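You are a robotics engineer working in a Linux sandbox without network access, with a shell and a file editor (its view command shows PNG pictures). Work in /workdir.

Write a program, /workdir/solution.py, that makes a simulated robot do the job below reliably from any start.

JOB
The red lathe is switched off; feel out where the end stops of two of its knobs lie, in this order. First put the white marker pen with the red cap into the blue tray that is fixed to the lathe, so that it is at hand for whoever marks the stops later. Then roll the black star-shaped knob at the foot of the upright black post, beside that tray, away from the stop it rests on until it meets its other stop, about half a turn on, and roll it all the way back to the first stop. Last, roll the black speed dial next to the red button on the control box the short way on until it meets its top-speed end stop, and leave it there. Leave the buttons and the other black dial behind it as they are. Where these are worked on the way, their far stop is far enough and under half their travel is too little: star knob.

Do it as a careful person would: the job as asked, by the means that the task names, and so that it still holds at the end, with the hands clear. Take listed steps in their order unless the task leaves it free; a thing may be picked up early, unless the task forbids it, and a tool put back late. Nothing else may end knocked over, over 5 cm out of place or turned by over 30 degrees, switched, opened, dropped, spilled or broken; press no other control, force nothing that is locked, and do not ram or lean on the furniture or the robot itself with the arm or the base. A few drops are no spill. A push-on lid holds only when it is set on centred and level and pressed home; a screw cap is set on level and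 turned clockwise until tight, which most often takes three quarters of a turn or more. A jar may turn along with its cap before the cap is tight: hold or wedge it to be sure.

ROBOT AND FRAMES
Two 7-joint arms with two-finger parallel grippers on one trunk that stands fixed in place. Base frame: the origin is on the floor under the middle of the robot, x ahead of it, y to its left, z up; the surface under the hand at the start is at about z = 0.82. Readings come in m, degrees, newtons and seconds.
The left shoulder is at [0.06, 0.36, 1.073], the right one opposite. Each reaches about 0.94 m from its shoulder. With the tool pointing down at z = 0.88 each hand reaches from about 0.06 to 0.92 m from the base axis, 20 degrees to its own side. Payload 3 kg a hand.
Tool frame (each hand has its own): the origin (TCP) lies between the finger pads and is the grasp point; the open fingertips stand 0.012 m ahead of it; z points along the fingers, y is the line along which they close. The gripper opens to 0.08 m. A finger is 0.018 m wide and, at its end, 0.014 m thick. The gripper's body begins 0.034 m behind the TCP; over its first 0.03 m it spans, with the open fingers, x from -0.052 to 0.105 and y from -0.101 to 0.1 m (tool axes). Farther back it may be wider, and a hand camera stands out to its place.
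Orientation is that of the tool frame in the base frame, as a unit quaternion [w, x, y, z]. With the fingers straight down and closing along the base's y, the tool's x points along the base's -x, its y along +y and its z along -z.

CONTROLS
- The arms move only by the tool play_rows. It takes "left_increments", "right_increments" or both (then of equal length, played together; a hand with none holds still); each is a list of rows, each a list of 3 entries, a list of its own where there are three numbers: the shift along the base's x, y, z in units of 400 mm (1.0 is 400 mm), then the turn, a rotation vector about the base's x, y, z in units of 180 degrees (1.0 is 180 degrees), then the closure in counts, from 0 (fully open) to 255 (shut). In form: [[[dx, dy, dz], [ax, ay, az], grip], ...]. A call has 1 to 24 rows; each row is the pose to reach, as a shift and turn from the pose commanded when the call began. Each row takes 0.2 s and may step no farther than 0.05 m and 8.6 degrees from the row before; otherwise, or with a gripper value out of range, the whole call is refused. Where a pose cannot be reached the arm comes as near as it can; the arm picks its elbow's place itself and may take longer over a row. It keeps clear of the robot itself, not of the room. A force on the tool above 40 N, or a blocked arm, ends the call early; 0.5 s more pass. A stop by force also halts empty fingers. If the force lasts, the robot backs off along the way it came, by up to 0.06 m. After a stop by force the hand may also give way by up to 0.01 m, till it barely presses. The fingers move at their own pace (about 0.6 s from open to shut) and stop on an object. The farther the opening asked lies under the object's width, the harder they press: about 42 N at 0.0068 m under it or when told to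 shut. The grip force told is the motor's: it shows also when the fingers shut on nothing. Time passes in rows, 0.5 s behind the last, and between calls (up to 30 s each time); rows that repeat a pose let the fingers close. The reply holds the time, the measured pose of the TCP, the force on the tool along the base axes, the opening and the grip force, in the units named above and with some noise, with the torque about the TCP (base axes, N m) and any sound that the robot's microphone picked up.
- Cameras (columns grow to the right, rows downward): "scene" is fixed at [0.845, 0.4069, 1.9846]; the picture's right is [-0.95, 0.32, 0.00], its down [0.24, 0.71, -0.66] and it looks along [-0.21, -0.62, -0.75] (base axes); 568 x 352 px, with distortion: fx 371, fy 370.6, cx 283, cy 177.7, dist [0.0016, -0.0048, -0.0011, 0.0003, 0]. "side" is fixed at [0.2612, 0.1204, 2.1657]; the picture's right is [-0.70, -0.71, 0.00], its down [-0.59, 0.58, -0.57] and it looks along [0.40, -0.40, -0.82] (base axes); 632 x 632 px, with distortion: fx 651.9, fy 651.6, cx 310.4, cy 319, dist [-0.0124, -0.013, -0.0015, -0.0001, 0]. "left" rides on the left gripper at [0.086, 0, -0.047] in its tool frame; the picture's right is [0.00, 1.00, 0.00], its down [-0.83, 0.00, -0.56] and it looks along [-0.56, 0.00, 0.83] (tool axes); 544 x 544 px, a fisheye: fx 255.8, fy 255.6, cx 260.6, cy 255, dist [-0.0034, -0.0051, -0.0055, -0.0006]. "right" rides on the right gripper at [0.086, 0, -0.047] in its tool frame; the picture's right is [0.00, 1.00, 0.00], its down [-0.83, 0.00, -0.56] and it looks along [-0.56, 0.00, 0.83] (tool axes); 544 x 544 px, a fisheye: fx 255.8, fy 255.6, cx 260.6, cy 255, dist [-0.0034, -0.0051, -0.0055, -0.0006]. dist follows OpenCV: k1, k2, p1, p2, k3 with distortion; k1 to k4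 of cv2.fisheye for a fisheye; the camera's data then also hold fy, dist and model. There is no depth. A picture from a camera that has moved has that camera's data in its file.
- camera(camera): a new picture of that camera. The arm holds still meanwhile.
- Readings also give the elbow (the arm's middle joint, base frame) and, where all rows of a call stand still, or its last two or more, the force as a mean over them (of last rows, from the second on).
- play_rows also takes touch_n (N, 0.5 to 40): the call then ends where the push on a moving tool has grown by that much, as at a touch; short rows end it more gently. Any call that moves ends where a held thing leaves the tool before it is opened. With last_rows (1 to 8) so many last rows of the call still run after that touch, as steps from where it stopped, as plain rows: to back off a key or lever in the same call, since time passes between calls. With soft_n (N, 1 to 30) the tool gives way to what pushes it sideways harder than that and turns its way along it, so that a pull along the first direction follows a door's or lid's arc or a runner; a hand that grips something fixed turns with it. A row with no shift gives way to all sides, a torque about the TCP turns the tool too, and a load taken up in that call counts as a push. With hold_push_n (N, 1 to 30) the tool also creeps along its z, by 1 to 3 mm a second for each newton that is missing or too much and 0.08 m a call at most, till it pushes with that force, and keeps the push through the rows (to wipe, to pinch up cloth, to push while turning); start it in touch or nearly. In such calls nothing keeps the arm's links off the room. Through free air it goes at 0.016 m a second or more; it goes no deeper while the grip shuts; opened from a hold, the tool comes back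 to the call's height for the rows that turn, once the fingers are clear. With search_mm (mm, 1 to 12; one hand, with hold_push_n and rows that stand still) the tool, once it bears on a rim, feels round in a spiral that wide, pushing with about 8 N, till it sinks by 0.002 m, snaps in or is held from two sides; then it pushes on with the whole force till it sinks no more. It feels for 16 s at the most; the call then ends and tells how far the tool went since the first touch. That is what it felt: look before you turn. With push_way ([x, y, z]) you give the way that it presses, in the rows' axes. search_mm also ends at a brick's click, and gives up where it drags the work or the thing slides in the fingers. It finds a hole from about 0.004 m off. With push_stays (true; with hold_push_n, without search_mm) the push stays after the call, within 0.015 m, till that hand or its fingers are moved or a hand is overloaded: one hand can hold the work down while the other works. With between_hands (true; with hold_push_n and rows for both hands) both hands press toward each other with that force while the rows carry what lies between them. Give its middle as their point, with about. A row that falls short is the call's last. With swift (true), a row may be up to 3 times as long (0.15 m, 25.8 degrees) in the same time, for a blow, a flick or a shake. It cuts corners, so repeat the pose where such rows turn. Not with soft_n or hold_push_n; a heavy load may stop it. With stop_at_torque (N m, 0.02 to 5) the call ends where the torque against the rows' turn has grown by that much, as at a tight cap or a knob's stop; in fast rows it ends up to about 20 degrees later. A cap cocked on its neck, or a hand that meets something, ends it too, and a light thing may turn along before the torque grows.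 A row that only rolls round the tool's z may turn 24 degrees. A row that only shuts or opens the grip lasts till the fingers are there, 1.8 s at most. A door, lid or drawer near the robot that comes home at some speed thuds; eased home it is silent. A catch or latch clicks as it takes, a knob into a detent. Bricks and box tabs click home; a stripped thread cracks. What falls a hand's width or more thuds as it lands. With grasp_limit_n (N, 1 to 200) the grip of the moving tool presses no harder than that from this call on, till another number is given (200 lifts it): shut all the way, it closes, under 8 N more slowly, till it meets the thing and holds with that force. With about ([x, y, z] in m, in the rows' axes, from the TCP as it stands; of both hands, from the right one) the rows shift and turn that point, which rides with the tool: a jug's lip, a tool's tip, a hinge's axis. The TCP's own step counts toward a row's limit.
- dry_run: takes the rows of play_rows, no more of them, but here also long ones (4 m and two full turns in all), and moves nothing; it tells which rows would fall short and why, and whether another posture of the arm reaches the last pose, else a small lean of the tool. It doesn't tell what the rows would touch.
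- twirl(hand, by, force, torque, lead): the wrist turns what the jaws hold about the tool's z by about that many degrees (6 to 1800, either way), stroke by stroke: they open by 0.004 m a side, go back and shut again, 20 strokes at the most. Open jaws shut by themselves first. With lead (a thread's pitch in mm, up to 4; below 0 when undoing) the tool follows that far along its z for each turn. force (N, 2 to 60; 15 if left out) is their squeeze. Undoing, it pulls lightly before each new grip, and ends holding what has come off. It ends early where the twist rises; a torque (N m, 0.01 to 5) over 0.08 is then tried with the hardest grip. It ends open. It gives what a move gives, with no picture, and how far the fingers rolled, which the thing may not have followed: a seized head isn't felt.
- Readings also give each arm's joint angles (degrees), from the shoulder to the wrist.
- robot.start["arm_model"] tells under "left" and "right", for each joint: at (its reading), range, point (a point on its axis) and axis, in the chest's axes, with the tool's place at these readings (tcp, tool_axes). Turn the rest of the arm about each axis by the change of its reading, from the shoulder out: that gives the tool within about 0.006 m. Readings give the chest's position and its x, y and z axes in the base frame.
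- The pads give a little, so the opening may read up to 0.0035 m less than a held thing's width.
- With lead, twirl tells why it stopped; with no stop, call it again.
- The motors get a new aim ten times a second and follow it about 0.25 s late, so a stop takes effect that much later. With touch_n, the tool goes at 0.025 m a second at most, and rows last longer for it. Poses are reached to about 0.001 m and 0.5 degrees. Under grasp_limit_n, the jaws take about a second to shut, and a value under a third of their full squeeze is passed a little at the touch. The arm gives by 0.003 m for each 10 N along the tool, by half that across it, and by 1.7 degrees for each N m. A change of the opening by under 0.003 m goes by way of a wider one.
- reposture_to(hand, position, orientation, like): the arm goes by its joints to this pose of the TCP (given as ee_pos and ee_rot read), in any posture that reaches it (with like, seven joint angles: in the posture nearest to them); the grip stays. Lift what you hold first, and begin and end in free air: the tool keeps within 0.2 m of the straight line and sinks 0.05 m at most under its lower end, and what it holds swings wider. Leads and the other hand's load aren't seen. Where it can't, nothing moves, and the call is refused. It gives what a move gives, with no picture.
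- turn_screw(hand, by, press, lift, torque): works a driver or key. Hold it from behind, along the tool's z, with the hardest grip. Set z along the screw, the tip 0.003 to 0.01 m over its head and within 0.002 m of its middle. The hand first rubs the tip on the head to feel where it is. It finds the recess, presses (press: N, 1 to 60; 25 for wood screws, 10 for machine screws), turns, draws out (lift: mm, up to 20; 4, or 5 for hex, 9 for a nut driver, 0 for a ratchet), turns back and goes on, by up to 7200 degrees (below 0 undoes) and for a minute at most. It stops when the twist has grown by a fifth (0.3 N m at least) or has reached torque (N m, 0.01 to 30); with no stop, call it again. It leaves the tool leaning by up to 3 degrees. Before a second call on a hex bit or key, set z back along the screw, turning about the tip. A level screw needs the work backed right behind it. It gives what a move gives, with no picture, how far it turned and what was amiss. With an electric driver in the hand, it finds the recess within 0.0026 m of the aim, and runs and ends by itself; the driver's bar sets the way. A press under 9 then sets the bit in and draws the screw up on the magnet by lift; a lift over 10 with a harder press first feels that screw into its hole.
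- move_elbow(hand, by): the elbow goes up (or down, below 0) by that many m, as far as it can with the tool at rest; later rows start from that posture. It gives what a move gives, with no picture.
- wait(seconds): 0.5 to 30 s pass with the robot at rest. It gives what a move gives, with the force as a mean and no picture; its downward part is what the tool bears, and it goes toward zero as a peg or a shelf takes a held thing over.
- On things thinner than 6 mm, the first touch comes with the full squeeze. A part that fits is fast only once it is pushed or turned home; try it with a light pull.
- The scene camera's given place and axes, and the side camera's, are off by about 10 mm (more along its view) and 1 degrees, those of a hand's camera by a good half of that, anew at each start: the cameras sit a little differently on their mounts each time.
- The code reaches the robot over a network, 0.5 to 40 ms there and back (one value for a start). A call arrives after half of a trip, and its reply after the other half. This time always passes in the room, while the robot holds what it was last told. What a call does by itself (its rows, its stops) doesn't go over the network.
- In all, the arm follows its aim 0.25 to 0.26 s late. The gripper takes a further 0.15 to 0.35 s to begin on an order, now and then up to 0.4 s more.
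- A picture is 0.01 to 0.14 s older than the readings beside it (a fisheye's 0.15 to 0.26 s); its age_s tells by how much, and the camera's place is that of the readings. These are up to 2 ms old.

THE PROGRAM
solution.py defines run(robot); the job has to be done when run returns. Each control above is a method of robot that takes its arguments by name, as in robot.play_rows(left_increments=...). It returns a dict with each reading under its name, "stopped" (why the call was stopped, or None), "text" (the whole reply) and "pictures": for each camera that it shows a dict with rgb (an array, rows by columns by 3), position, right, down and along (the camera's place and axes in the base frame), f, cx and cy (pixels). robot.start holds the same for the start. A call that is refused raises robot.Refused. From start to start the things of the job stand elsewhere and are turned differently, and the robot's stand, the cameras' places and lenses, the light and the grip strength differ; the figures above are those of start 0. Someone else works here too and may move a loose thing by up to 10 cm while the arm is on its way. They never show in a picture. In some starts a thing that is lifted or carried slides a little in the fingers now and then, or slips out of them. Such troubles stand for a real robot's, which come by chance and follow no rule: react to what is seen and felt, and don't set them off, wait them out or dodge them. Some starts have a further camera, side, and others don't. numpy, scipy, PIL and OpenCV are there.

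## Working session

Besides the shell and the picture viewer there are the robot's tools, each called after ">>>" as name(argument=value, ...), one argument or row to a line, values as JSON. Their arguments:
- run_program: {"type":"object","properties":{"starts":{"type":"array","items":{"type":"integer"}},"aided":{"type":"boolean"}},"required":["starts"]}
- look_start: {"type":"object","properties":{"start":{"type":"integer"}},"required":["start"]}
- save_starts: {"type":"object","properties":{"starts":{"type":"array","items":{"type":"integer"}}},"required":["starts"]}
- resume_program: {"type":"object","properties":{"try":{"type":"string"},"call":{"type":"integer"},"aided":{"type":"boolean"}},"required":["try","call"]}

Start 0 reads:
time: 0.0
left_ee_pos: [0.3354, -0.0169, 1.4496]
left_ee_rot: [0.0, 0.0, 1.0, 0.0]
left_force: [-0.8, 0.0, 0.6]
left_moment: [0.01, 0.01, 0.01]
left_opening: 0.0801
left_gripper_force: 0.0
left_joint angles: [51.3, 2.2, 2.7, 56.3, -0.1, 121.5, 53.9]
left_elbow: [0.1163, 0.2831, 1.3848]
right_ee_pos: [0.3687, -0.315, 1.4494]
right_ee_rot: [0.0, 0.0, 1.0, 0.0]
right_force: [-0.2, -0.2, -0.5]
right_moment: [-0.01, -0.05, -0.04]
right_opening: 0.0799
right_gripper_force: 0.1
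right_joint angles: [2.2, -26.5, 3.4, 86.4, 1.7, 120.1, 6.1]
right_elbow: [-0.0095, -0.3603, 1.3934]
chest position: [0.0001, -0.0001, 1.0729]
chest axes: [[1.0, 0.0, 0.0], [0.0, 1.0, 0.0], [0.0, 0.0, 1.0]]
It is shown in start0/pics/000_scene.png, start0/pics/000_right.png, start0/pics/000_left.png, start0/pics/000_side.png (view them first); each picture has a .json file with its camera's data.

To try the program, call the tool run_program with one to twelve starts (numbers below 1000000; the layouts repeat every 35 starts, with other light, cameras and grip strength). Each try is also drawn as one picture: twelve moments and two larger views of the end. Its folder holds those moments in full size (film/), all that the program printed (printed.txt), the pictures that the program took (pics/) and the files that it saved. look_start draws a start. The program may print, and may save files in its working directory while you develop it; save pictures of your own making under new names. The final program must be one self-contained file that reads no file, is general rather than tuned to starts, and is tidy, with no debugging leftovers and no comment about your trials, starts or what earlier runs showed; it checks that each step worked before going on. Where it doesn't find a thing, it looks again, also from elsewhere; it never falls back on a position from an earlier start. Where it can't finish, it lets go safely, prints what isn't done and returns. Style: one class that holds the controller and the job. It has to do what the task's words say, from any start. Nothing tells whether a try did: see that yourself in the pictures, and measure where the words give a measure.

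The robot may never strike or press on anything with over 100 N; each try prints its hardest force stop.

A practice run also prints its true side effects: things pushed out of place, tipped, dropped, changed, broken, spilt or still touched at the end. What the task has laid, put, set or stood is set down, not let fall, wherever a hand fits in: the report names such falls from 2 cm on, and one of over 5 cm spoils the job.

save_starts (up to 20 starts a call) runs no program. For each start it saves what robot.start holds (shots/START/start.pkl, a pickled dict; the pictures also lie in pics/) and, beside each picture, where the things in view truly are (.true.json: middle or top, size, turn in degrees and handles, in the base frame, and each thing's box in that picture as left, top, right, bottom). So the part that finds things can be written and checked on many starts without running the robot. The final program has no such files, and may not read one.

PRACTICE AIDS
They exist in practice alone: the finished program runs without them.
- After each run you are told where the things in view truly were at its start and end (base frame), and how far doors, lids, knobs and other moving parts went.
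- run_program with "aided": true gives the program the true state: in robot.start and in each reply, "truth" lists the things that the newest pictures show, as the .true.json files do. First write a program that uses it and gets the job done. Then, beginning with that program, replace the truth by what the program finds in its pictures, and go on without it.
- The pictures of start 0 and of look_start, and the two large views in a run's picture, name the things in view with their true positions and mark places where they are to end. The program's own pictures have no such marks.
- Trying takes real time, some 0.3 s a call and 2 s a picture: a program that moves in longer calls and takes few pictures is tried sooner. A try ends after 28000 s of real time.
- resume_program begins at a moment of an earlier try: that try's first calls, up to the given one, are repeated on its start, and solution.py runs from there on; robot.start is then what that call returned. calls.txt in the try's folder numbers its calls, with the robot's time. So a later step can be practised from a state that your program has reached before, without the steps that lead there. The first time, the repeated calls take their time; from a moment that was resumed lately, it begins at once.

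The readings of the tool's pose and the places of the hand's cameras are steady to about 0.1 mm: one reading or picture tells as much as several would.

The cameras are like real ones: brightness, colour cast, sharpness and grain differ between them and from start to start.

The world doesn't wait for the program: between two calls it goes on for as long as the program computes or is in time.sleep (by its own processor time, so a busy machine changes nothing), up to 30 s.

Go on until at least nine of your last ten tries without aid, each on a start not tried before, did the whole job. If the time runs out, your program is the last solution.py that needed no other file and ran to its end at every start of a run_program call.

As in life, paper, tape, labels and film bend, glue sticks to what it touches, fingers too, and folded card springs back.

```bash
cd /workdir; ls -laR . | head -60; cat start0/pics/*.json; nproc; free -g; python3 -V; pip list 2>/dev/null
```

```text
.:
total 16
drwxr-xr-x  4 agent agent 4096 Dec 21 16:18 .
drwxr-xr-x 22 root  root  4096 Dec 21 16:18 ..
drwxr-xr-x  2 agent agent 4096 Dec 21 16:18 pics
drwxr-xr-x  3 agent agent 4096 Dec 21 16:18 start0

./pics:
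total 8
drwxr-xr-x 2 agent agent 4096 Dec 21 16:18 .
drwxr-xr-x 4 agent agent 4096 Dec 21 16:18 ..

./start0:
total 12
drwxr-xr-x 3 agent agent 4096 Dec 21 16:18 .
drwxr-xr-x 4 agent agent 4096 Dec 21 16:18 ..
drwxr-xr-x 2 agent agent 4096 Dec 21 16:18 pics

./start0/pics:
total 1512
drwxr-xr-x 2 agent agent   4096 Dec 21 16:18 .
drwxr-xr-x 3 agent agent   4096 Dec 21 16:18 ..
-rw-r--r-- 1 agent agent    273 Jan  1  1970 000_left.json
-rw-r--r-- 1 agent agent 350842 Jan  1  1970 000_left.png
-rw-r--r-- 1 agent agent    272 Jan  1  1970 000_right.json
-rw-r--r-- 1 agent agent 333274 Jan  1  1970 000_right.png
-rw-r--r-- 1 agent agent    272 Jan  1  1970 000_scene.json
-rw-r--r-- 1 agent agent 275796 Jan  1  1970 000_scene.png
-rw-r--r-- 1 agent agent    277 Jan  1  1970 000_side.json
-rw-r--r-- 1 agent agent 556741 Jan  1  1970 000_side.png
{"position": [0.2498, -0.0172, 1.4969], "right": [0.0001, 1.0, -0.0003], "down": [0.8271, 0.0, 0.5622], "along": [0.5622, -0.0004, -0.8271], "f": 255.8, "cx": 260.6, "cy": 255.0, "fy": 255.6, "dist": [-0.0034, -0.0051, -0.0055, -0.0006], "model": "fisheye", "age_s": 0.182}{"position": [0.283, -0.3153, 1.4969], "right": [0.0, 1.0, -0.0004], "down": [0.8271, 0.0002, 0.5621], "along": [0.5621, -0.0004, -0.8271], "f": 255.8, "cx": 260.6, "cy": 255.0, "fy": 255.6, "dist": [-0.0034, -0.0051, -0.0055, -0.0006], "model": "fisheye", "age_s": 0.223}{"position": [0.845, 0.4069, 1.9846], "right": [-0.9474, 0.32, 0.0], "down": [0.2406, 0.7124, -0.6592], "along": [-0.211, -0.6245, -0.752], "f": 371.0, "cx": 283.0, "cy": 177.7, "fy": 370.6, "dist": [0.0016, -0.0048, -0.0011, 0.0003, 0], "model": "radial", "age_s": 0.022}{"position": [0.2612, 0.1204, 2.1657], "right": [-0.702, -0.7122, 0.0], "down": [-0.587, 0.5786, -0.5662], "along": [0.4033, -0.3975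, -0.8243], "f": 651.9, "cx": 310.4, "cy": 319.0, "fy": 651.6, "dist": [-0.0124, -0.013, -0.0015, -0.0001, 0], "model": "radial", "age_s": 0.027}2
               total        used        free      shared  buff/cache   available
Mem:               3           0           3           0           0           3
Swap:              0           0           0
Python 3.13.15
```

View /workdir/start0/pics/000_scene.png

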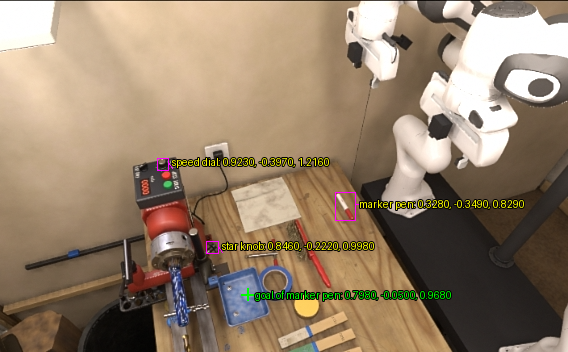

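View /workdir/start0/pics/000_side.png

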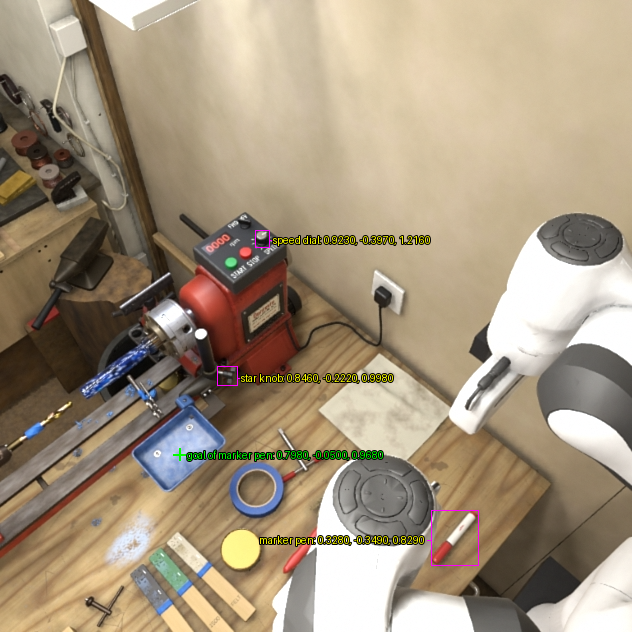

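View /workdir/start0/pics/000_left.png

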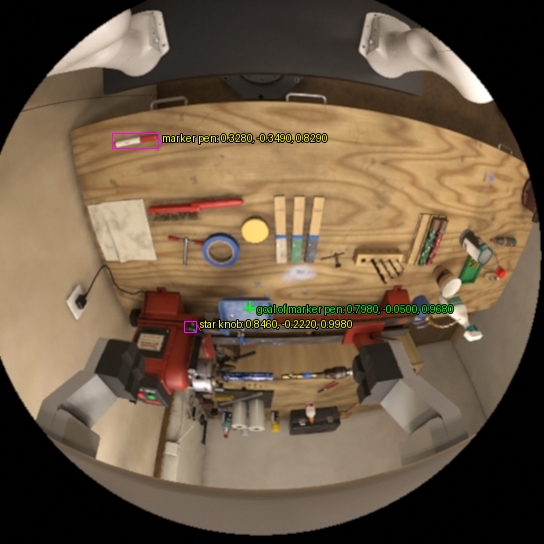

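View /workdir/start0/pics/000_right.png

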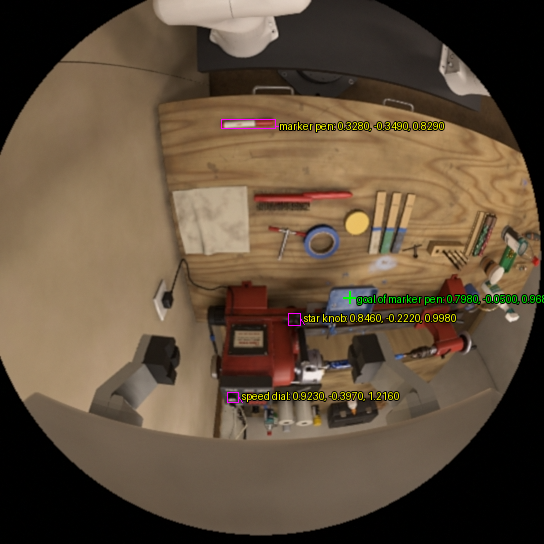

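>>> save_starts(
  starts=[0,1,2,3,4,5,6,7,8,9,10,11,12,13,14,15,16,17,18,19],
)

```text
shots/0: start.pkl, pics/000_scene.true.json, pics/000_right.true.json, pics/000_left.true.json, pics/000_side.true.json
shots/1: start.pkl, pics/000_scene.true.json, pics/000_right.true.json, pics/000_left.true.json, pics/000_side.true.json
shots/2: start.pkl, pics/000_scene.true.json, pics/000_right.true.json, pics/000_left.true.json, pics/000_side.true.json
shots/3: start.pkl, pics/000_scene.true.json, pics/000_right.true.json, pics/000_left.true.json, pics/000_side.true.json
shots/4: start.pkl, pics/000_scene.true.json, pics/000_right.true.json, pics/000_left.true.json, pics/000_side.true.json
shots/5: start.pkl, pics/000_scene.true.json, pics/000_right.true.json, pics/000_left.true.json, pics/000_side.true.json
shots/6: start.pkl, pics/000_scene.true.json, pics/000_right.true.json, pics/000_left.true.json, pics/000_side.true.json
shots/7: start.pkl, pics/000_scene.true.json, pics/000_right.true.json, pics/000_left.true.json, pics/000_side.true.json
shots/8: start.pkl, pics/000_scene.true.json, pics/000_right.true.json, pics/000_left.true.json, pics/000_side.true.json
shots/9: start.pkl, pics/000_scene.true.json, pics/000_right.true.json, pics/000_left.true.json, pics/000_side.true.json
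shots/10: start.pkl, pics/000_scene.true.json, pics/000_right.true.json, pics/000_left.true.json, pics/000_side.true.json
shots/11: start.pkl, pics/000_scene.true.json, pics/000_right.true.json, pics/000_left.true.json, pics/000_side.true.json
shots/12: start.pkl, pics/000_scene.true.json, pics/000_right.true.json, pics/000_left.true.json, pics/000_side.true.json
shots/13: start.pkl, pics/000_scene.true.json, pics/000_right.true.json, pics/000_left.true.json, pics/000_side.true.json
shots/14: start.pkl, pics/000_scene.true.json, pics/000_right.true.json, pics/000_left.true.json, pics/000_side.true.json
shots/15: start.pkl, pics/000_scene.true.json, pics/000_right.true.json, pics/000_left.true.json, pics/000_side.true.json
shots/16: start.pkl, pics/000_scene.true.json, pics/000_right.true.json, pics/000_left.true.json, pics/000_side.true.json
shots/17: start.pkl, pics/000_scene.true.json, pics/000_right.true.json, pics/000_left.true.json, pics/000_side.true.json
shots/18: start.pkl, pics/000_scene.true.json, pics/000_right.true.json, pics/000_left.true.json, pics/000_side.true.json
shots/19: start.pkl, pics/000_scene.true.json, pics/000_right.true.json, pics/000_left.true.json, pics/000_side.true.json
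```

```bash
cd /workdir; ls shots/0 shots/0/pics; for f in shots/0/pics/*.true.json; do echo $f; cat $f; echo; done; python3 -c "
import pickle
d=pickle.load(open('shots/0/start.pkl','rb'))
for k,v in d.items():
    if k=='pictures':
        for c,p in v.items(): print(c,{a:(b.shape if a=='rgb' else b) for a,b in p.items()})
    else: print(k,v)
"; python3 -c "import cv2,scipy,numpy;print(cv2.__version__,scipy.__version__,numpy.__version__)"
```

```text
shots/0:
pics
start.pkl

shots/0/pics:
000_left.json
000_left.png
000_left.true.json
000_right.json
000_right.png
000_right.true.json
000_scene.json
000_scene.png
000_scene.true.json
000_side.json
000_side.png
000_side.true.json
shots/0/pics/000_left.true.json
{"time_s": 0.0, "things": [{"name": "marker pen", "centre": [0.328, -0.349, 0.829], "size": [0.135, 0.02, 0.018], "yaw": 92.0, "tilt": 0, "foot_top_z": [0.82, 0.838], "box": [112, 133, 158, 148]}, {"name": "blue dust tray", "top": [0.798, -0.05, 0.968], "size": [0.128, 0.094], "yaw": -90.0}, {"name": "star knob", "centre": [0.846, -0.222, 0.998], "handles": [[0.843, -0.223, 0.998]], "moves": "turns", "axis": [0.87, 0.5, 0.0], "pivot": [0.884, -0.2, 0.998], "now": 180.0, "shut_open": [0.0, 180.0], "box": [184, 321, 196, 332]}, {"name": "speed dial", "centre": [0.923, -0.397, 1.216], "handles": [[0.923, -0.397, 1.22]], "moves": "turns", "axis": [0.0, 0.0, -1.0], "pivot": [0.923, -0.397, 1.207], "now": 235.0, "shut_open": [0.0, 270.0]}]}
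shots/0/pics/000_right.true.json
{"time_s": 0.0, "things": [{"name": "marker pen", "centre": [0.328, -0.349, 0.829], "size": [0.135, 0.02, 0.018], "yaw": 92.0, "tilt": 0, "foot_top_z": [0.82, 0.838], "box": [221, 119, 275, 128]}, {"name": "blue dust tray", "top": [0.798, -0.05, 0.968], "size": [0.128, 0.094], "yaw": -90.0}, {"name": "star knob", "centre": [0.846, -0.222, 0.998], "handles": [[0.843, -0.223, 0.998]], "moves": "turns", "axis": [0.87, 0.5, 0.0], "pivot": [0.884, -0.2, 0.998], "now": 180.0, "shut_open": [0.0, 180.0], "box": [288, 313, 300, 325]}, {"name": "speed dial", "centre": [0.923, -0.397, 1.216], "handles": [[0.923, -0.397, 1.22]], "moves": "turns", "axis": [0.0, 0.0, -1.0], "pivot": [0.923, -0.397, 1.207], "now": 235.0, "shut_open": [0.0, 270.0], "box": [227, 392, 238, 402]}]}
shots/0/pics/000_scene.true.json
{"time_s": 0.0, "things": [{"name": "marker pen", "centre": [0.328, -0.349, 0.829], "size": [0.135, 0.02, 0.018], "yaw": 92.0, "tilt": 0, "foot_top_z": [0.82, 0.838], "box": [335, 192, 355, 220]}, {"name": "blue dust tray", "top": [0.798, -0.05, 0.968], "size": [0.128, 0.094], "yaw": -90.0}, {"name": "star knob", "centre": [0.846, -0.222, 0.998], "handles": [[0.843, -0.223, 0.998]], "moves": "turns", "axis": [0.87, 0.5, 0.0], "pivot": [0.884, -0.2, 0.998], "now": 180.0, "shut_open": [0.0, 180.0], "box": [206, 241, 218, 253]}, {"name": "speed dial", "centre": [0.923, -0.397, 1.216], "handles": [[0.923, -0.397, 1.22]], "moves": "turns", "axis": [0.0, 0.0, -1.0], "pivot": [0.923, -0.397, 1.207], "now": 235.0, "shut_open": [0.0, 270.0], "box": [157, 158, 168, 170]}]}
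shots/0/pics/000_side.true.json
{"time_s": 0.0, "things": [{"name": "marker pen", "centre": [0.328, -0.349, 0.829], "size": [0.135, 0.02, 0.018], "yaw": 92.0, "tilt": 0, "foot_top_z": [0.82, 0.838], "box": [431, 510, 478, 565]}, {"name": "blue dust tray", "top": [0.798, -0.05, 0.968], "size": [0.128, 0.094], "yaw": -90.0}, {"name": "star knob", "centre": [0.846, -0.222, 0.998], "handles": [[0.843, -0.223, 0.998]], "moves": "turns", "axis": [0.87, 0.5, 0.0], "pivot": [0.884, -0.2, 0.998], "now": 180.0, "shut_open": [0.0, 180.0], "box": [217, 366, 237, 385]}, {"name": "speed dial", "centre": [0.923, -0.397, 1.216], "handles": [[0.923, -0.397, 1.22]], "moves": "turns", "axis": [0.0, 0.0, -1.0], "pivot": [0.923, -0.397, 1.207], "now": 235.0, "shut_open": [0.0, 270.0], "box": [255, 230, 269, 247]}]}
stopped None
text time: 0.0
left_ee_pos: [0.3354, -0.0169, 1.4496]
left_ee_rot: [0.0, 0.0, 1.0, 0.0]
left_force: [-0.8, 0.0, 0.6]
left_moment: [0.01, 0.01, 0.01]
left_opening: 0.0801
left_gripper_force: 0.0
left_joint angles: [51.3, 2.2, 2.7, 56.3, -0.1, 121.5, 53.9]
left_elbow: [0.1163, 0.2831, 1.3848]
right_ee_pos: [0.3687, -0.315, 1.4494]
right_ee_rot: [0.0, 0.0, 1.0, 0.0]
right_force: [-0.2, -0.2, -0.5]
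right_moment: [-0.01, -0.05, -0.04]
right_opening: 0.0799
right_gripper_force: 0.1
right_joint angles: [2.2, -26.5, 3.4, 86.4, 1.7, 120.1, 6.1]
right_elbow: [-0.0095, -0.3603, 1.3934]
chest position: [0.0001, -0.0001, 1.0729]
chest axes: [[1.0, 0.0, 0.0], [0.0, 1.0, 0.0], [0.0, 0.0, 1.0]]
time 0.0
left_ee_pos [0.3354, -0.0169, 1.4496]
left_ee_rot [0.0, 0.0, 1.0, 0.0]
left_force [-0.8, 0.0, 0.6]
left_moment [0.01, 0.01, 0.01]
left_opening 0.0801
left_gripper_force 0.0
left_joint angles [51.3, 2.2, 2.7, 56.3, -0.1, 121.5, 53.9]
left_elbow [0.1163, 0.2831, 1.3848]
right_ee_pos [0.3687, -0.315, 1.4494]
right_ee_rot [0.0, 0.0, 1.0, 0.0]
right_force [-0.2, -0.2, -0.5]
right_moment [-0.01, -0.05, -0.04]
right_opening 0.0799
right_gripper_force 0.1
right_joint angles [2.2, -26.5, 3.4, 86.4, 1.7, 120.1, 6.1]
right_elbow [-0.0095, -0.3603, 1.3934]
chest position [0.0001, -0.0001, 1.0729]
chest axes [[1.0, 0.0, 0.0], [0.0, 1.0, 0.0], [0.0, 0.0, 1.0]]
scene {'position': array([0.845 , 0.4069, 1.9846]), 'right': array([-0.9474,  0.32  ,  0.    ]), 'down': array([ 0.2406,  0.7124, -0.6592]), 'along': array([-0.211 , -0.6245, -0.752 ]), 'f': 371.0, 'cx': 283.0, 'cy': 177.7, 'fy': 370.6, 'dist': array([ 0.0016, -0.0048, -0.0011,  0.0003,  0.    ]), 'model': 'radial', 'age_s': 0.022, 'rgb': (352, 568, 3)}
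right {'position': array([ 0.283 , -0.3153,  1.4969]), 'right': array([ 0.e+00,  1.e+00, -4.e-04]), 'down': array([8.271e-01, 2.000e-04, 5.621e-01]), 'along': array([ 5.621e-01, -4.000e-04, -8.271e-01]), 'f': 255.8, 'cx': 260.6, 'cy': 255.0, 'fy': 255.6, 'dist': array([-0.0034, -0.0051, -0.0055, -0.0006]), 'model': 'fisheye', 'age_s': 0.223, 'rgb': (544, 544, 3)}
left {'position': array([ 0.2498, -0.0172,  1.4969]), 'right': array([ 1.e-04,  1.e+00, -3.e-04]), 'down': array([0.8271, 0.    , 0.5622]), 'along': array([ 5.622e-01, -4.000e-04, -8.271e-01]), 'f': 255.8, 'cx': 260.6, 'cy': 255.0, 'fy': 255.6, 'dist': array([-0.0034, -0.0051, -0.0055, -0.0006]), 'model': 'fisheye', 'age_s': 0.182, 'rgb': (544, 544, 3)}
side {'position': array([0.2612, 0.1204, 2.1657]), 'right': array([-0.702 , -0.7122,  0.    ]), 'down': array([-0.587 ,  0.5786, -0.5662]), 'along': array([ 0.4033, -0.3975, -0.8243]), 'f': 651.9, 'cx': 310.4, 'cy': 319.0, 'fy': 651.6, 'dist': array([-0.0124, -0.013 , -0.0015, -0.0001,  0.    ]), 'model': 'radial', 'age_s': 0.027, 'rgb': (632, 632, 3)}
arm_model {'left': {'at': [51.31, 2.2, 2.68, 56.32, -0.13, 121.48, 53.92], 'range': [[-164.0, 164.0], [-99.0, 99.0], [-164.0, 164.0], [6.0, 174.0], [-164.0, 164.0], [-33.0, 179.0], [-209.0, 119.0]], 'point': [[0.06, 0.36, 0.0], [0.06, 0.36, 0.0], [0.0676, 0.3505, 0.3158], [0.116, 0.2839, 0.3126], [0.2836, 0.0541, 0.5835], [0.2836, 0.0541, 0.5835], [0.3354, -0.017, 0.4765]], 'axis': [[0.0, 0.0, -1.0], [0.7806, 0.6251, 0.0], [-0.024, 0.0299, -0.9993], [0.809, 0.5879, -0.0018], [-0.5021, 0.6893, -0.5222], [0.8083, 0.5888, 0.0001], [-0.0001, -0.0001, 1.0]], 'slides': [False, False, False, False, False, False, False], 'tcp': [0.3354, -0.017, 0.3765], 'tool_axes': [[-1.0, 0.0001, -0.0001], [0.0001, 1.0, 0.0001], [0.0001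, 0.0001, -1.0]]}, 'right': {'at': [2.19, -26.54, 3.37, 86.39, 1.73, 120.1, 6.09], 'range': [[-164.0, 164.0], [-99.0, 99.0], [-164.0, 164.0], [6.0, 174.0], [-164.0, 164.0], [-33.0, 179.0], [-209.0, 119.0]], 'point': [[0.06, -0.36, 0.0], [0.06, -0.36, 0.0], [-0.0811, -0.3654, 0.2827], [-0.0077, -0.3577, 0.3195], [0.2813, -0.3244, 0.5834], [0.2813, -0.3244, 0.5834], [0.3688, -0.3151, 0.4764]], 'axis': [[0.0, 0.0, 1.0], [-0.0383, 0.9993, 0.0], [-0.4465, -0.0171, 0.8946], [-0.0908, 0.9955, -0.0263], [0.8603, 0.0917, 0.5015], [-0.1059, 0.9944, -0.0002], [0.0001, -0.0002, -1.0]], 'slides': [False, False, False, False, False, False, False], 'tcp': [0.3688, -0.3151, 0.3764], 'tool_axes': [[-1.0, 0.0002, -0.0001], [0.0002, 1.0, -0.0002], [0.0001, -0.0002, -1.0]]}}
4.12.0 1.16.1 2.3.5
```

>>> save_starts(
  starts=[20,21,22,23,24,25,26,27,28,29,30,31,32,33,34,35,36,37,38,39],
)

```text
shots/20: start.pkl, pics/000_scene.true.json, pics/000_right.true.json, pics/000_left.true.json, pics/000_side.true.json
shots/21: start.pkl, pics/000_scene.true.json, pics/000_right.true.json, pics/000_left.true.json, pics/000_side.true.json
shots/22: start.pkl, pics/000_scene.true.json, pics/000_right.true.json, pics/000_left.true.json, pics/000_side.true.json
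shots/23: start.pkl, pics/000_scene.true.json, pics/000_right.true.json, pics/000_left.true.json, pics/000_side.true.json
shots/24: start.pkl, pics/000_scene.true.json, pics/000_right.true.json, pics/000_left.true.json, pics/000_side.true.json
shots/25: start.pkl, pics/000_scene.true.json, pics/000_right.true.json, pics/000_left.true.json, pics/000_side.true.json
shots/26: start.pkl, pics/000_scene.true.json, pics/000_right.true.json, pics/000_left.true.json, pics/000_side.true.json
shots/27: start.pkl, pics/000_scene.true.json, pics/000_right.true.json, pics/000_left.true.json, pics/000_side.true.json
shots/28: start.pkl, pics/000_scene.true.json, pics/000_right.true.json, pics/000_left.true.json, pics/000_side.true.json
shots/29: start.pkl, pics/000_scene.true.json, pics/000_right.true.json, pics/000_left.true.json, pics/000_side.true.json
shots/30: start.pkl, pics/000_scene.true.json, pics/000_right.true.json, pics/000_left.true.json, pics/000_side.true.json
shots/31: start.pkl, pics/000_scene.true.json, pics/000_right.true.json, pics/000_left.true.json, pics/000_side.true.json
shots/32: start.pkl, pics/000_scene.true.json, pics/000_right.true.json, pics/000_left.true.json, pics/000_side.true.json
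shots/33: start.pkl, pics/000_scene.true.json, pics/000_right.true.json, pics/000_left.true.json, pics/000_side.true.json
shots/34: start.pkl, pics/000_scene.true.json, pics/000_right.true.json, pics/000_left.true.json, pics/000_side.true.json
shots/35: start.pkl, pics/000_scene.true.json, pics/000_right.true.json, pics/000_left.true.json, pics/000_side.true.json
shots/36: start.pkl, pics/000_scene.true.json, pics/000_right.true.json, pics/000_left.true.json, pics/000_side.true.json
shots/37: start.pkl, pics/000_scene.true.json, pics/000_right.true.json, pics/000_left.true.json, pics/000_side.true.json
shots/38: start.pkl, pics/000_scene.true.json, pics/000_right.true.json, pics/000_left.true.json, pics/000_side.true.json
shots/39: start.pkl, pics/000_scene.true.json, pics/000_right.true.json, pics/000_left.true.json, pics/000_side.true.json
```

```bash
cd /workdir; cat > truth.py <<'E'
import json,glob,pickle,numpy as np
def truth(s):
    T={}
    for f in glob.glob(f'shots/{s}/pics/*.true.json'):
        for t in json.load(open(f))['things']: T[t['name']]=t
    return T
def start(s): return pickle.load(open(f'shots/{s}/start.pkl','rb'))
if __name__=='__main__':
  for s in range(40):
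    T=truth(s); d=start(s)
    m=T.get('marker pen',{});t=T.get('blue dust tray',{});k=T.get('star knob',{});D=T.get('speed dial',{})
    print(s,'M',m.get('centre'),m.get('yaw'),'T',t.get('top'),t.get('yaw'),'K',k.get('centre'),k.get('axis'),k.get('now'),'D',D.get('centre'),D.get('now'),''.join(c[:2] for c in d['pictures']), [n for n in T if n not in('marker pen','blue dust tray','star knob','speed dial')])
  for s in range(40):
    d=start(s);print(s,d['left_ee_pos'],d['right_ee_pos'],d['right_ee_rot'],d['chest position'],d['pictures']['scene']['position'],d['pictures']['scene']['rgb'].shape,d['pictures']['right']['rgb'].shape,d['pictures']['right']['f'],d['pictures']['right']['model'])
E
python3 truth.py
```

```text
0 M [0.328, -0.349, 0.829] 92.0 T [0.798, -0.05, 0.968] -90.0 K [0.846, -0.222, 0.998] [0.87, 0.5, 0.0] 180.0 D [0.923, -0.397, 1.216] 235.0 scrilesi []
1 M [0.316, -0.119, 0.829] -30.0 T [0.798, 0.0, 0.968] -90.0 K [0.846, -0.172, 0.998] [0.87, 0.5, 0.0] 180.0 D [0.923, -0.347, 1.216] 235.0 scrilesi []
2 M [0.323, 0.032, 0.829] 70.0 T [0.798, -0.05, 0.968] -90.0 K [0.846, -0.222, 0.998] [0.87, 0.5, 0.0] 180.0 D [0.923, -0.397, 1.216] 235.0 scrilesi []
3 M [0.363, -0.116, 0.829] -123.0 T [0.798, -0.05, 0.968] -90.0 K [0.846, -0.222, 0.998] [0.87, 0.5, 0.0] 180.0 D [0.923, -0.397, 1.216] 235.0 scrilesi []
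4 M [0.47, -0.246, 0.829] 96.0 T [0.798, -0.05, 0.968] -90.0 K [0.846, -0.222, 0.998] [0.87, 0.5, 0.0] 180.0 D [0.923, -0.397, 1.216] 235.0 scrilesi []
5 M [0.317, -0.042, 0.829] -170.0 T [0.798, -0.05, 0.968] -90.0 K [0.846, -0.222, 0.998] [0.87, 0.5, 0.0] 180.0 D [0.923, -0.397, 1.216] 235.0 scrilesi []
6 M [0.411, -0.268, 0.829] -29.0 T [0.798, -0.05, 0.968] -90.0 K [0.846, -0.222, 0.998] [0.87, 0.5, 0.0] 180.0 D [0.923, -0.397, 1.216] 235.0 scrilesi []
7 M [0.377, 0.009, 0.829] -87.0 T [0.798, -0.05, 0.968] -90.0 K [0.846, -0.222, 0.998] [0.87, 0.5, 0.0] 180.0 D [0.923, -0.397, 1.216] 235.0 scrilesi []
8 M [0.372, -0.154, 0.829] -65.0 T [0.798, -0.05, 0.968] -90.0 K [0.846, -0.222, 0.998] [0.87, 0.5, 0.0] 180.0 D [0.923, -0.397, 1.216] 235.0 scrilesi []
9 M [0.338, -0.335, 0.829] -135.0 T [0.798, -0.05, 0.968] -90.0 K [0.846, -0.222, 0.998] [0.87, 0.5, 0.0] 180.0 D [0.923, -0.397, 1.216] 235.0 scrilesi []
10 M [0.323, -0.301, 0.829] -49.0 T [0.798, -0.05, 0.968] -90.0 K [0.846, -0.222, 0.998] [0.87, 0.5, 0.0] 180.0 D [0.923, -0.397, 1.216] 235.0 scrilesi []
11 M [0.429, -0.102, 0.829] -55.0 T [0.798, -0.05, 0.968] -90.0 K [0.846, -0.222, 0.998] [0.87, 0.5, 0.0] 180.0 D [0.923, -0.397, 1.216] 235.0 scrilesi []
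12 M [0.369, -0.318, 0.829] 132.0 T [0.798, -0.15, 0.968] -90.0 K [0.846, -0.322, 0.998] [0.87, 0.5, 0.0] 180.0 D [0.923, -0.497, 1.216] 235.0 scrilesi []
13 M [0.339, -0.209, 0.829] 117.0 T [0.798, -0.15, 0.968] -90.0 K [0.846, -0.322, 0.998] [0.87, 0.5, 0.0] 180.0 D [0.923, -0.497, 1.216] 235.0 scrilesi []
14 M [0.471, -0.322, 0.829] -93.0 T [0.798, -0.1, 0.968] -90.0 K [0.846, -0.272, 0.998] [0.87, 0.5, 0.0] 180.0 D [0.923, -0.447, 1.216] 235.0 scrilesi []
15 M [0.318, -0.128, 0.829] 85.0 T [0.798, -0.05, 0.968] -90.0 K [0.846, -0.222, 0.998] [0.87, 0.5, 0.0] 180.0 D [0.923, -0.397, 1.216] 235.0 scrilesi []
16 M [0.434, -0.048, 0.829] -80.0 T [0.798, -0.1, 0.968] -90.0 K [0.846, -0.272, 0.998] [0.87, 0.5, 0.0] 180.0 D [0.923, -0.447, 1.216] 235.0 scrilesi []
17 M [0.279, -0.116, 0.829] 101.0 T [0.798, -0.1, 0.968] -90.0 K [0.846, -0.272, 0.998] [0.87, 0.5, 0.0] 180.0 D [0.923, -0.447, 1.216] 235.0 scrilesi []
18 M [0.409, -0.065, 0.829] -177.0 T [0.798, -0.05, 0.968] -90.0 K [0.846, -0.222, 0.998] [0.87, 0.5, 0.0] 180.0 D [0.923, -0.397, 1.216] 235.0 scrilesi []
19 M [0.329, -0.207, 0.829] 157.0 T [0.798, -0.05, 0.968] -90.0 K [0.846, -0.222, 0.998] [0.87, 0.5, 0.0] 180.0 D [0.923, -0.397, 1.216] 235.0 scrilesi []
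20 M [0.302, 0.008, 0.829] 14.0 T [0.798, -0.05, 0.968] -90.0 K [0.846, -0.222, 0.998] [0.87, 0.5, 0.0] 180.0 D [0.923, -0.397, 1.216] 235.0 scrilesi []
21 M [0.422, -0.175, 0.829] 167.0 T [0.798, -0.05, 0.968] -90.0 K [0.846, -0.222, 0.998] [0.87, 0.5, 0.0] 180.0 D [0.923, -0.397, 1.216] 235.0 scrilesi []
22 M [0.42, -0.346, 0.829] -78.0 T [0.798, -0.05, 0.968] -90.0 K [0.846, -0.222, 0.998] [0.87, 0.5, 0.0] 180.0 D [0.923, -0.397, 1.216] 235.0 scrilesi []
23 M [0.396, -0.182, 0.829] -150.0 T [0.798, -0.05, 0.968] -90.0 K [0.846, -0.222, 0.998] [0.87, 0.5, 0.0] 180.0 D [0.923, -0.397, 1.216] 235.0 scrilesi []
24 M [0.341, -0.247, 0.829] 67.0 T [0.798, -0.05, 0.968] -90.0 K [0.846, -0.222, 0.998] [0.87, 0.5, 0.0] 180.0 D [0.923, -0.397, 1.216] 235.0 scrilesi []
25 M [0.386, -0.13, 0.829] 21.0 T [0.798, -0.05, 0.968] -90.0 K [0.846, -0.222, 0.998] [0.87, 0.5, 0.0] 180.0 D [0.923, -0.397, 1.216] 235.0 scrilesi []
26 M [0.353, -0.323, 0.829] -40.0 T [0.798, -0.1, 0.968] -90.0 K [0.846, -0.272, 0.998] [0.87, 0.5, 0.0] 180.0 D [0.923, -0.447, 1.216] 235.0 scrilesi []
27 M [0.38, -0.31, 0.829] -163.0 T [0.798, -0.05, 0.968] -90.0 K [0.846, -0.222, 0.998] [0.87, 0.5, 0.0] 180.0 D [0.923, -0.397, 1.216] 235.0 scrilesi []
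28 M [0.363, -0.015, 0.829] 59.0 T [0.798, -0.1, 0.968] -90.0 K [0.846, -0.272, 0.998] [0.87, 0.5, 0.0] 180.0 D [0.923, -0.447, 1.216] 235.0 scrilesi []
29 M [0.392, -0.355, 0.829] -4.0 T [0.798, -0.05, 0.968] -90.0 K [0.846, -0.222, 0.998] [0.87, 0.5, 0.0] 180.0 D [0.923, -0.397, 1.216] 235.0 scrilesi []
30 M [0.362, -0.022, 0.829] 86.0 T [0.798, -0.05, 0.968] -90.0 K [0.846, -0.222, 0.998] [0.87, 0.5, 0.0] 180.0 D [0.923, -0.397, 1.216] 235.0 scrilesi []
31 M [0.287, -0.142, 0.829] -88.0 T [0.798, -0.05, 0.968] -90.0 K [0.846, -0.222, 0.998] [0.87, 0.5, 0.0] 180.0 D [0.923, -0.397, 1.216] 235.0 scrilesi []
32 M [0.392, -0.332, 0.829] 149.0 T [0.798, -0.05, 0.968] -90.0 K [0.846, -0.222, 0.998] [0.87, 0.5, 0.0] 180.0 D [0.923, -0.397, 1.216] 235.0 scrilesi []
33 M [0.411, -0.235, 0.829] -134.0 T [0.798, -0.1, 0.968] -90.0 K [0.846, -0.272, 0.998] [0.87, 0.5, 0.0] 180.0 D [0.923, -0.447, 1.216] 235.0 scrilesi []
34 M [0.454, -0.068, 0.829] -67.0 T [0.798, -0.05, 0.968] -90.0 K [0.846, -0.222, 0.998] [0.87, 0.5, 0.0] 180.0 D [0.923, -0.397, 1.216] 235.0 scrilesi []
35 M [0.328, -0.349, 0.829] 92.0 T [0.798, -0.05, 0.968] -90.0 K [0.846, -0.222, 0.998] [0.87, 0.5, 0.0] 180.0 D [0.923, -0.397, 1.216] 235.0 scrilesi []
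36 M [0.316, -0.119, 0.829] -30.0 T [0.798, 0.0, 0.968] -90.0 K [0.846, -0.172, 0.998] [0.87, 0.5, 0.0] 180.0 D [0.923, -0.347, 1.216] 235.0 scrilesi []
37 M [0.323, 0.032, 0.829] 70.0 T [0.798, -0.05, 0.968] -90.0 K [0.846, -0.222, 0.998] [0.87, 0.5, 0.0] 180.0 D [0.923, -0.397, 1.216] 235.0 scrilesi []
38 M [0.363, -0.116, 0.829] -123.0 T [0.798, -0.05, 0.968] -90.0 K [0.846, -0.222, 0.998] [0.87, 0.5, 0.0] 180.0 D [0.923, -0.397, 1.216] 235.0 scrilesi []
39 M [0.47, -0.246, 0.829] 96.0 T [0.798, -0.05, 0.968] -90.0 K [0.846, -0.222, 0.998] [0.87, 0.5, 0.0] 180.0 D [0.923, -0.397, 1.216] 235.0 scrilesi []
0 [0.3354, -0.0169, 1.4496] [0.3687, -0.315, 1.4494] [0.0, 0.0, 1.0, 0.0] [0.0001, -0.0001, 1.0729] [0.845  0.4069 1.9846] (352, 568, 3) (544, 544, 3) 255.8 fisheye
1 [0.3352, 0.0225, 1.4495] [0.3054, -0.2742, 1.5148] [0.0, 0.0, 1.0, 0.0] [-0.0001, -0.0001, 1.073] [1.1263 0.4279 1.8135] (352, 568, 3) (544, 544, 3) 255.8 fisheye
2 [0.3309, 0.0576, 1.4496] [0.4213, -0.3529, 1.4495] [0.0, 0.0, 1.0, 0.0] [0.0, -0.0001, 1.073] [0.933  0.5672 1.8514] (352, 568, 3) (544, 544, 3) 255.8 fisheye
3 [0.3331, 0.0424, 1.4497] [0.3193, -0.2575, 1.4758] [0.0, 0.0, 1.0, 0.0] [-0.0002, 0.0001, 1.073] [0.6508 0.4561 2.01  ] (352, 568, 3) (544, 544, 3) 255.8 fisheye
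4 [0.335, 0.0234, 1.4494] [0.3882, -0.2911, 1.4496] [0.0, 0.0, 1.0, 0.0] [0.0001, 0.0001, 1.0731] [1.0919 0.0933 2.0096] (352, 568, 3) (544, 544, 3) 255.8 fisheye
5 [0.3321, 0.0504, 1.4496] [0.3928, -0.3529, 1.4496] [0.0, 0.0, 1.0, 0.0] [-0.0, -0.0002, 1.073] [0.8612 0.6347 1.7677] (352, 568, 3) (544, 544, 3) 255.8 fisheye
6 [0.3359, -0.0082, 1.4497] [0.3308, -0.3552, 1.4495] [0.0, 0.0, 1.0, 0.0] [0.0001, 0.0001, 1.0731] [0.6808 0.6846 1.7071] (352, 568, 3) (544, 544, 3) 255.8 fisheye
7 [0.3307, 0.0586, 1.4495] [0.3919, -0.2862, 1.4494] [0.0, 0.0, 1.0, 0.0] [-0.0, -0.0001, 1.073] [0.9321 0.4586 1.9294] (352, 568, 3) (544, 544, 3) 255.8 fisheye
8 [0.332, 0.0501, 1.4496] [0.3745, -0.3086, 1.4496] [0.0, 0.0, 1.0, 0.0] [-0.0002, -0.0, 1.0731] [0.6373 0.5576 1.9214] (352, 568, 3) (544, 544, 3) 255.8 fisheye
9 [0.3349, 0.025, 1.4496] [0.3144, -0.2638, 1.4796] [0.0, 0.0, 1.0, 0.0] [0.0001, -0.0, 1.073] [0.997  0.3451 1.9577] (352, 568, 3) (544, 544, 3) 255.8 fisheye
10 [0.335, 0.0233, 1.4492] [0.2651, -0.2064, 1.4893] [0.0, 0.0, 1.0, 0.0] [-0.0, -0.0, 1.0729] [0.5475 0.6858 1.7798] (352, 568, 3) (544, 544, 3) 255.8 fisheye
11 [0.3348, 0.0241, 1.4492] [0.2646, -0.2066, 1.5117] [0.0, 0.0, 1.0, 0.0] [0.0, -0.0001, 1.0731] [0.7084 0.541  1.8832] (352, 568, 3) (544, 544, 3) 255.8 fisheye
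12 [0.3355, -0.0139, 1.4497] [0.3457, -0.3405, 1.4496] [0.0, 0.0, 1.0, 0.0] [-0.0, -0.0001, 1.0729] [0.7677 0.3569 2.0053] (352, 568, 3) (544, 544, 3) 255.8 fisheye
13 [0.3354, 0.0197, 1.4496] [0.3019, -0.3802, 1.4492] [0.0, 0.0, 1.0, 0.0] [-0.0, 0.0, 1.0729] [0.9466 0.5252 1.7852] (352, 568, 3) (544, 544, 3) 255.8 fisheye
14 [0.3346, 0.0291, 1.4492] [0.343, -0.3433, 1.4495] [0.0, 0.0, 1.0, 0.0] [-0.0001, 0.0001, 1.0731] [0.9451 0.3559 1.9483] (352, 568, 3) (544, 544, 3) 255.8 fisheye
15 [0.3339, 0.0349, 1.4792] [0.3349, -0.3513, 1.4798] [0.0, 0.0, 1.0, 0.0] [-0.0, -0.0, 1.0729] [0.8999 0.5172 1.8732] (352, 568, 3) (544, 544, 3) 255.8 fisheye
16 [0.335, 0.023, 1.4495] [0.42, -0.3959, 1.4491] [0.0, 0.0, 1.0, 0.0] [-0.0001, -0.0, 1.073] [0.8629 0.4268 1.936 ] (352, 568, 3) (544, 544, 3) 255.8 fisheye
17 [0.336, -0.0045, 1.4493] [0.333, -0.3528, 1.4496] [0.0, 0.0, 1.0, 0.0] [-0.0001, -0.0002, 1.0729] [0.9886 0.2726 1.9929] (352, 568, 3) (544, 544, 3) 255.8 fisheye
18 [0.3357, 0.0038, 1.4493] [0.2588, -0.2139, 1.5117] [0.0, 0.0, 1.0, 0.0] [-0.0001, 0.0001, 1.073] [0.7222 0.6246 1.7814] (352, 568, 3) (544, 544, 3) 255.8 fisheye
19 [0.3326, 0.0466, 1.4494] [0.4, -0.4293, 1.4495] [0.0, 0.0, 1.0, 0.0] [0.0, -0.0001, 1.0728] [0.993  0.2784 1.9933] (352, 568, 3) (544, 544, 3) 255.8 fisheye
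20 [0.3317, 0.0531, 1.4493] [0.3565, -0.329, 1.4495] [0.0, 0.0, 1.0, 0.0] [-0.0002, -0.0, 1.0729] [0.9302 0.3924 1.9955] (352, 568, 3) (544, 544, 3) 255.8 fisheye
21 [0.3352, 0.0201, 1.4497] [0.3364, -0.3498, 1.4732] [0.0, 0.0, 1.0, 0.0] [0.0, 0.0001, 1.073] [0.5737 1.0056 1.8574] (352, 568, 3) (544, 544, 3) 255.8 fisheye
22 [0.3354, 0.0194, 1.4496] [0.3325, -0.3534, 1.4496] [0.0, 0.0, 1.0, 0.0] [0.0001, 0.0001, 1.073] [0.3345 0.5918 1.7991] (352, 568, 3) (544, 544, 3) 255.8 fisheye
23 [0.3349, 0.0251, 1.4494] [0.3848, -0.2955, 1.4493] [0.0, 0.0, 1.0, 0.0] [0.0001, -0.0, 1.0731] [0.7398 0.8357 2.0925] (352, 568, 3) (544, 544, 3) 255.8 fisheye
24 [0.3354, 0.0158, 1.4492] [0.2666, -0.2045, 1.5003] [0.0, 0.0, 1.0, 0.0] [-0.0, -0.0001, 1.0731] [1.0424 0.1497 2.0324] (352, 568, 3) (544, 544, 3) 255.8 fisheye
25 [0.3355, 0.0132, 1.4493] [0.3855, -0.295, 1.4494] [0.0, 0.0, 1.0, 0.0] [0.0001, 0.0, 1.073] [0.9647 0.5839 1.7152] (352, 568, 3) (544, 544, 3) 255.8 fisheye
26 [0.3357, 0.0012, 1.4701] [0.3511, -0.3348, 1.4496] [0.0, 0.0, 1.0, 0.0] [-0.0, 0.0001, 1.0729] [0.8909 0.5277 1.8119] (352, 568, 3) (544, 544, 3) 255.8 fisheye
27 [0.3355, -0.0131, 1.4498] [0.3638, -0.3211, 1.4496] [0.0, 0.0, 1.0, 0.0] [-0.0001, 0.0001, 1.0731] [1.097  0.3378 1.8831] (352, 568, 3) (544, 544, 3) 255.8 fisheye
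28 [0.333, 0.0458, 1.4493] [0.4002, -0.4435, 1.4496] [0.0, 0.0, 1.0, 0.0] [0.0, 0.0002, 1.073] [1.0011 0.2918 2.0013] (352, 568, 3) (544, 544, 3) 255.8 fisheye
29 [0.3348, 0.025, 1.4493] [0.3815, -0.2994, 1.4497] [0.0, 0.0, 1.0, 0.0] [0.0, 0.0, 1.073] [0.9025 0.2806 2.039 ] (352, 568, 3) (544, 544, 3) 255.8 fisheye
30 [0.3352, 0.0215, 1.4495] [0.3191, -0.2582, 1.4842] [0.0, 0.0, 1.0, 0.0] [-0.0, 0.0001, 1.0729] [1.1639 0.207  1.9196] (352, 568, 3) (544, 544, 3) 255.8 fisheye
31 [0.3348, 0.0282, 1.4496] [0.3881, -0.2912, 1.4496] [0.0, 0.0, 1.0, 0.0] [-0.0001, -0.0001, 1.073] [0.9329 0.3464 2.0001] (352, 568, 3) (544, 544, 3) 255.8 fisheye
32 [0.3359, 0.003, 1.4496] [0.3742, -0.3091, 1.4495] [0.0, 0.0, 1.0, 0.0] [0.0002, 0.0, 1.073] [1.0899 0.3455 1.8827] (352, 568, 3) (544, 544, 3) 255.8 fisheye
33 [0.3358, -0.005, 1.4494] [0.3936, -0.3887, 1.4496] [0.0, 0.0, 1.0, 0.0] [-0.0001, 0.0001, 1.0729] [0.6859 0.5591 1.8326] (352, 568, 3) (544, 544, 3) 255.8 fisheye
34 [0.3317, 0.0517, 1.4496] [0.3806, -0.3573, 1.4492] [0.0, 0.0, 1.0, 0.0] [-0.0, -0.0001, 1.073] [0.431  0.5344 1.904 ] (352, 568, 3) (544, 544, 3) 255.8 fisheye
35 [0.3347, 0.0299, 1.4698] [0.3797, -0.4406, 1.4495] [0.0, 0.0, 1.0, 0.0] [-0.0001, 0.0, 1.0729] [1.0743 0.3257 1.89  ] (352, 568, 3) (544, 544, 3) 255.8 fisheye
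36 [0.3296, 0.0649, 1.4496] [0.4046, -0.2675, 1.4495] [0.0, 0.0, 1.0, 0.0] [0.0001, -0.0, 1.073] [0.7252 0.7102 1.7632] (352, 568, 3) (544, 544, 3) 255.8 fisheye
37 [0.3357, 0.0085, 1.4494] [0.2922, -0.2884, 1.5057] [0.0, 0.0, 1.0, 0.0] [-0.0001, -0.0, 1.0729] [0.7534 0.6107 1.8952] (352, 568, 3) (544, 544, 3) 255.8 fisheye
38 [0.334, 0.0346, 1.4493] [0.2878, -0.2931, 1.4974] [0.0, 0.0, 1.0, 0.0] [-0.0001, -0.0001, 1.073] [1.0911 0.0814 2.0243] (352, 568, 3) (544, 544, 3) 255.8 fisheye
39 [0.3358, 0.0021, 1.4493] [0.3466, -0.3396, 1.4497] [0.0, 0.0, 1.0, 0.0] [0.0001, -0.0001, 1.073] [0.994  0.4423 1.8542] (352, 568, 3) (544, 544, 3) 255.8 fisheye
```

```bash
cd /workdir; mkdir -p v; python3 -c "
import cv2,numpy as np
a=cv2.imread('shots/0/pics/000_side.png')[190:510,110:330]
b=cv2.imread('shots/0/pics/000_right.png')[260:420,190:410]
a=cv2.resize(a,None,fx=3.5,fy=3.5,interpolation=cv2.INTER_CUBIC)
b=cv2.resize(b,None,fx=5,fy=5,interpolation=cv2.INTER_CUBIC)
cv2.imwrite('v/a.png',a);cv2.imwrite('v/b.png',b)
ims=[cv2.imread(f'shots/{s}/pics/000_right.png') for s in (1,4,12,14,22,34)]
cv2.imwrite('v/c.png',np.vstack([np.hstack(ims[:3]),np.hstack(ims[3:])]))
"
```

```text
(no output)
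```

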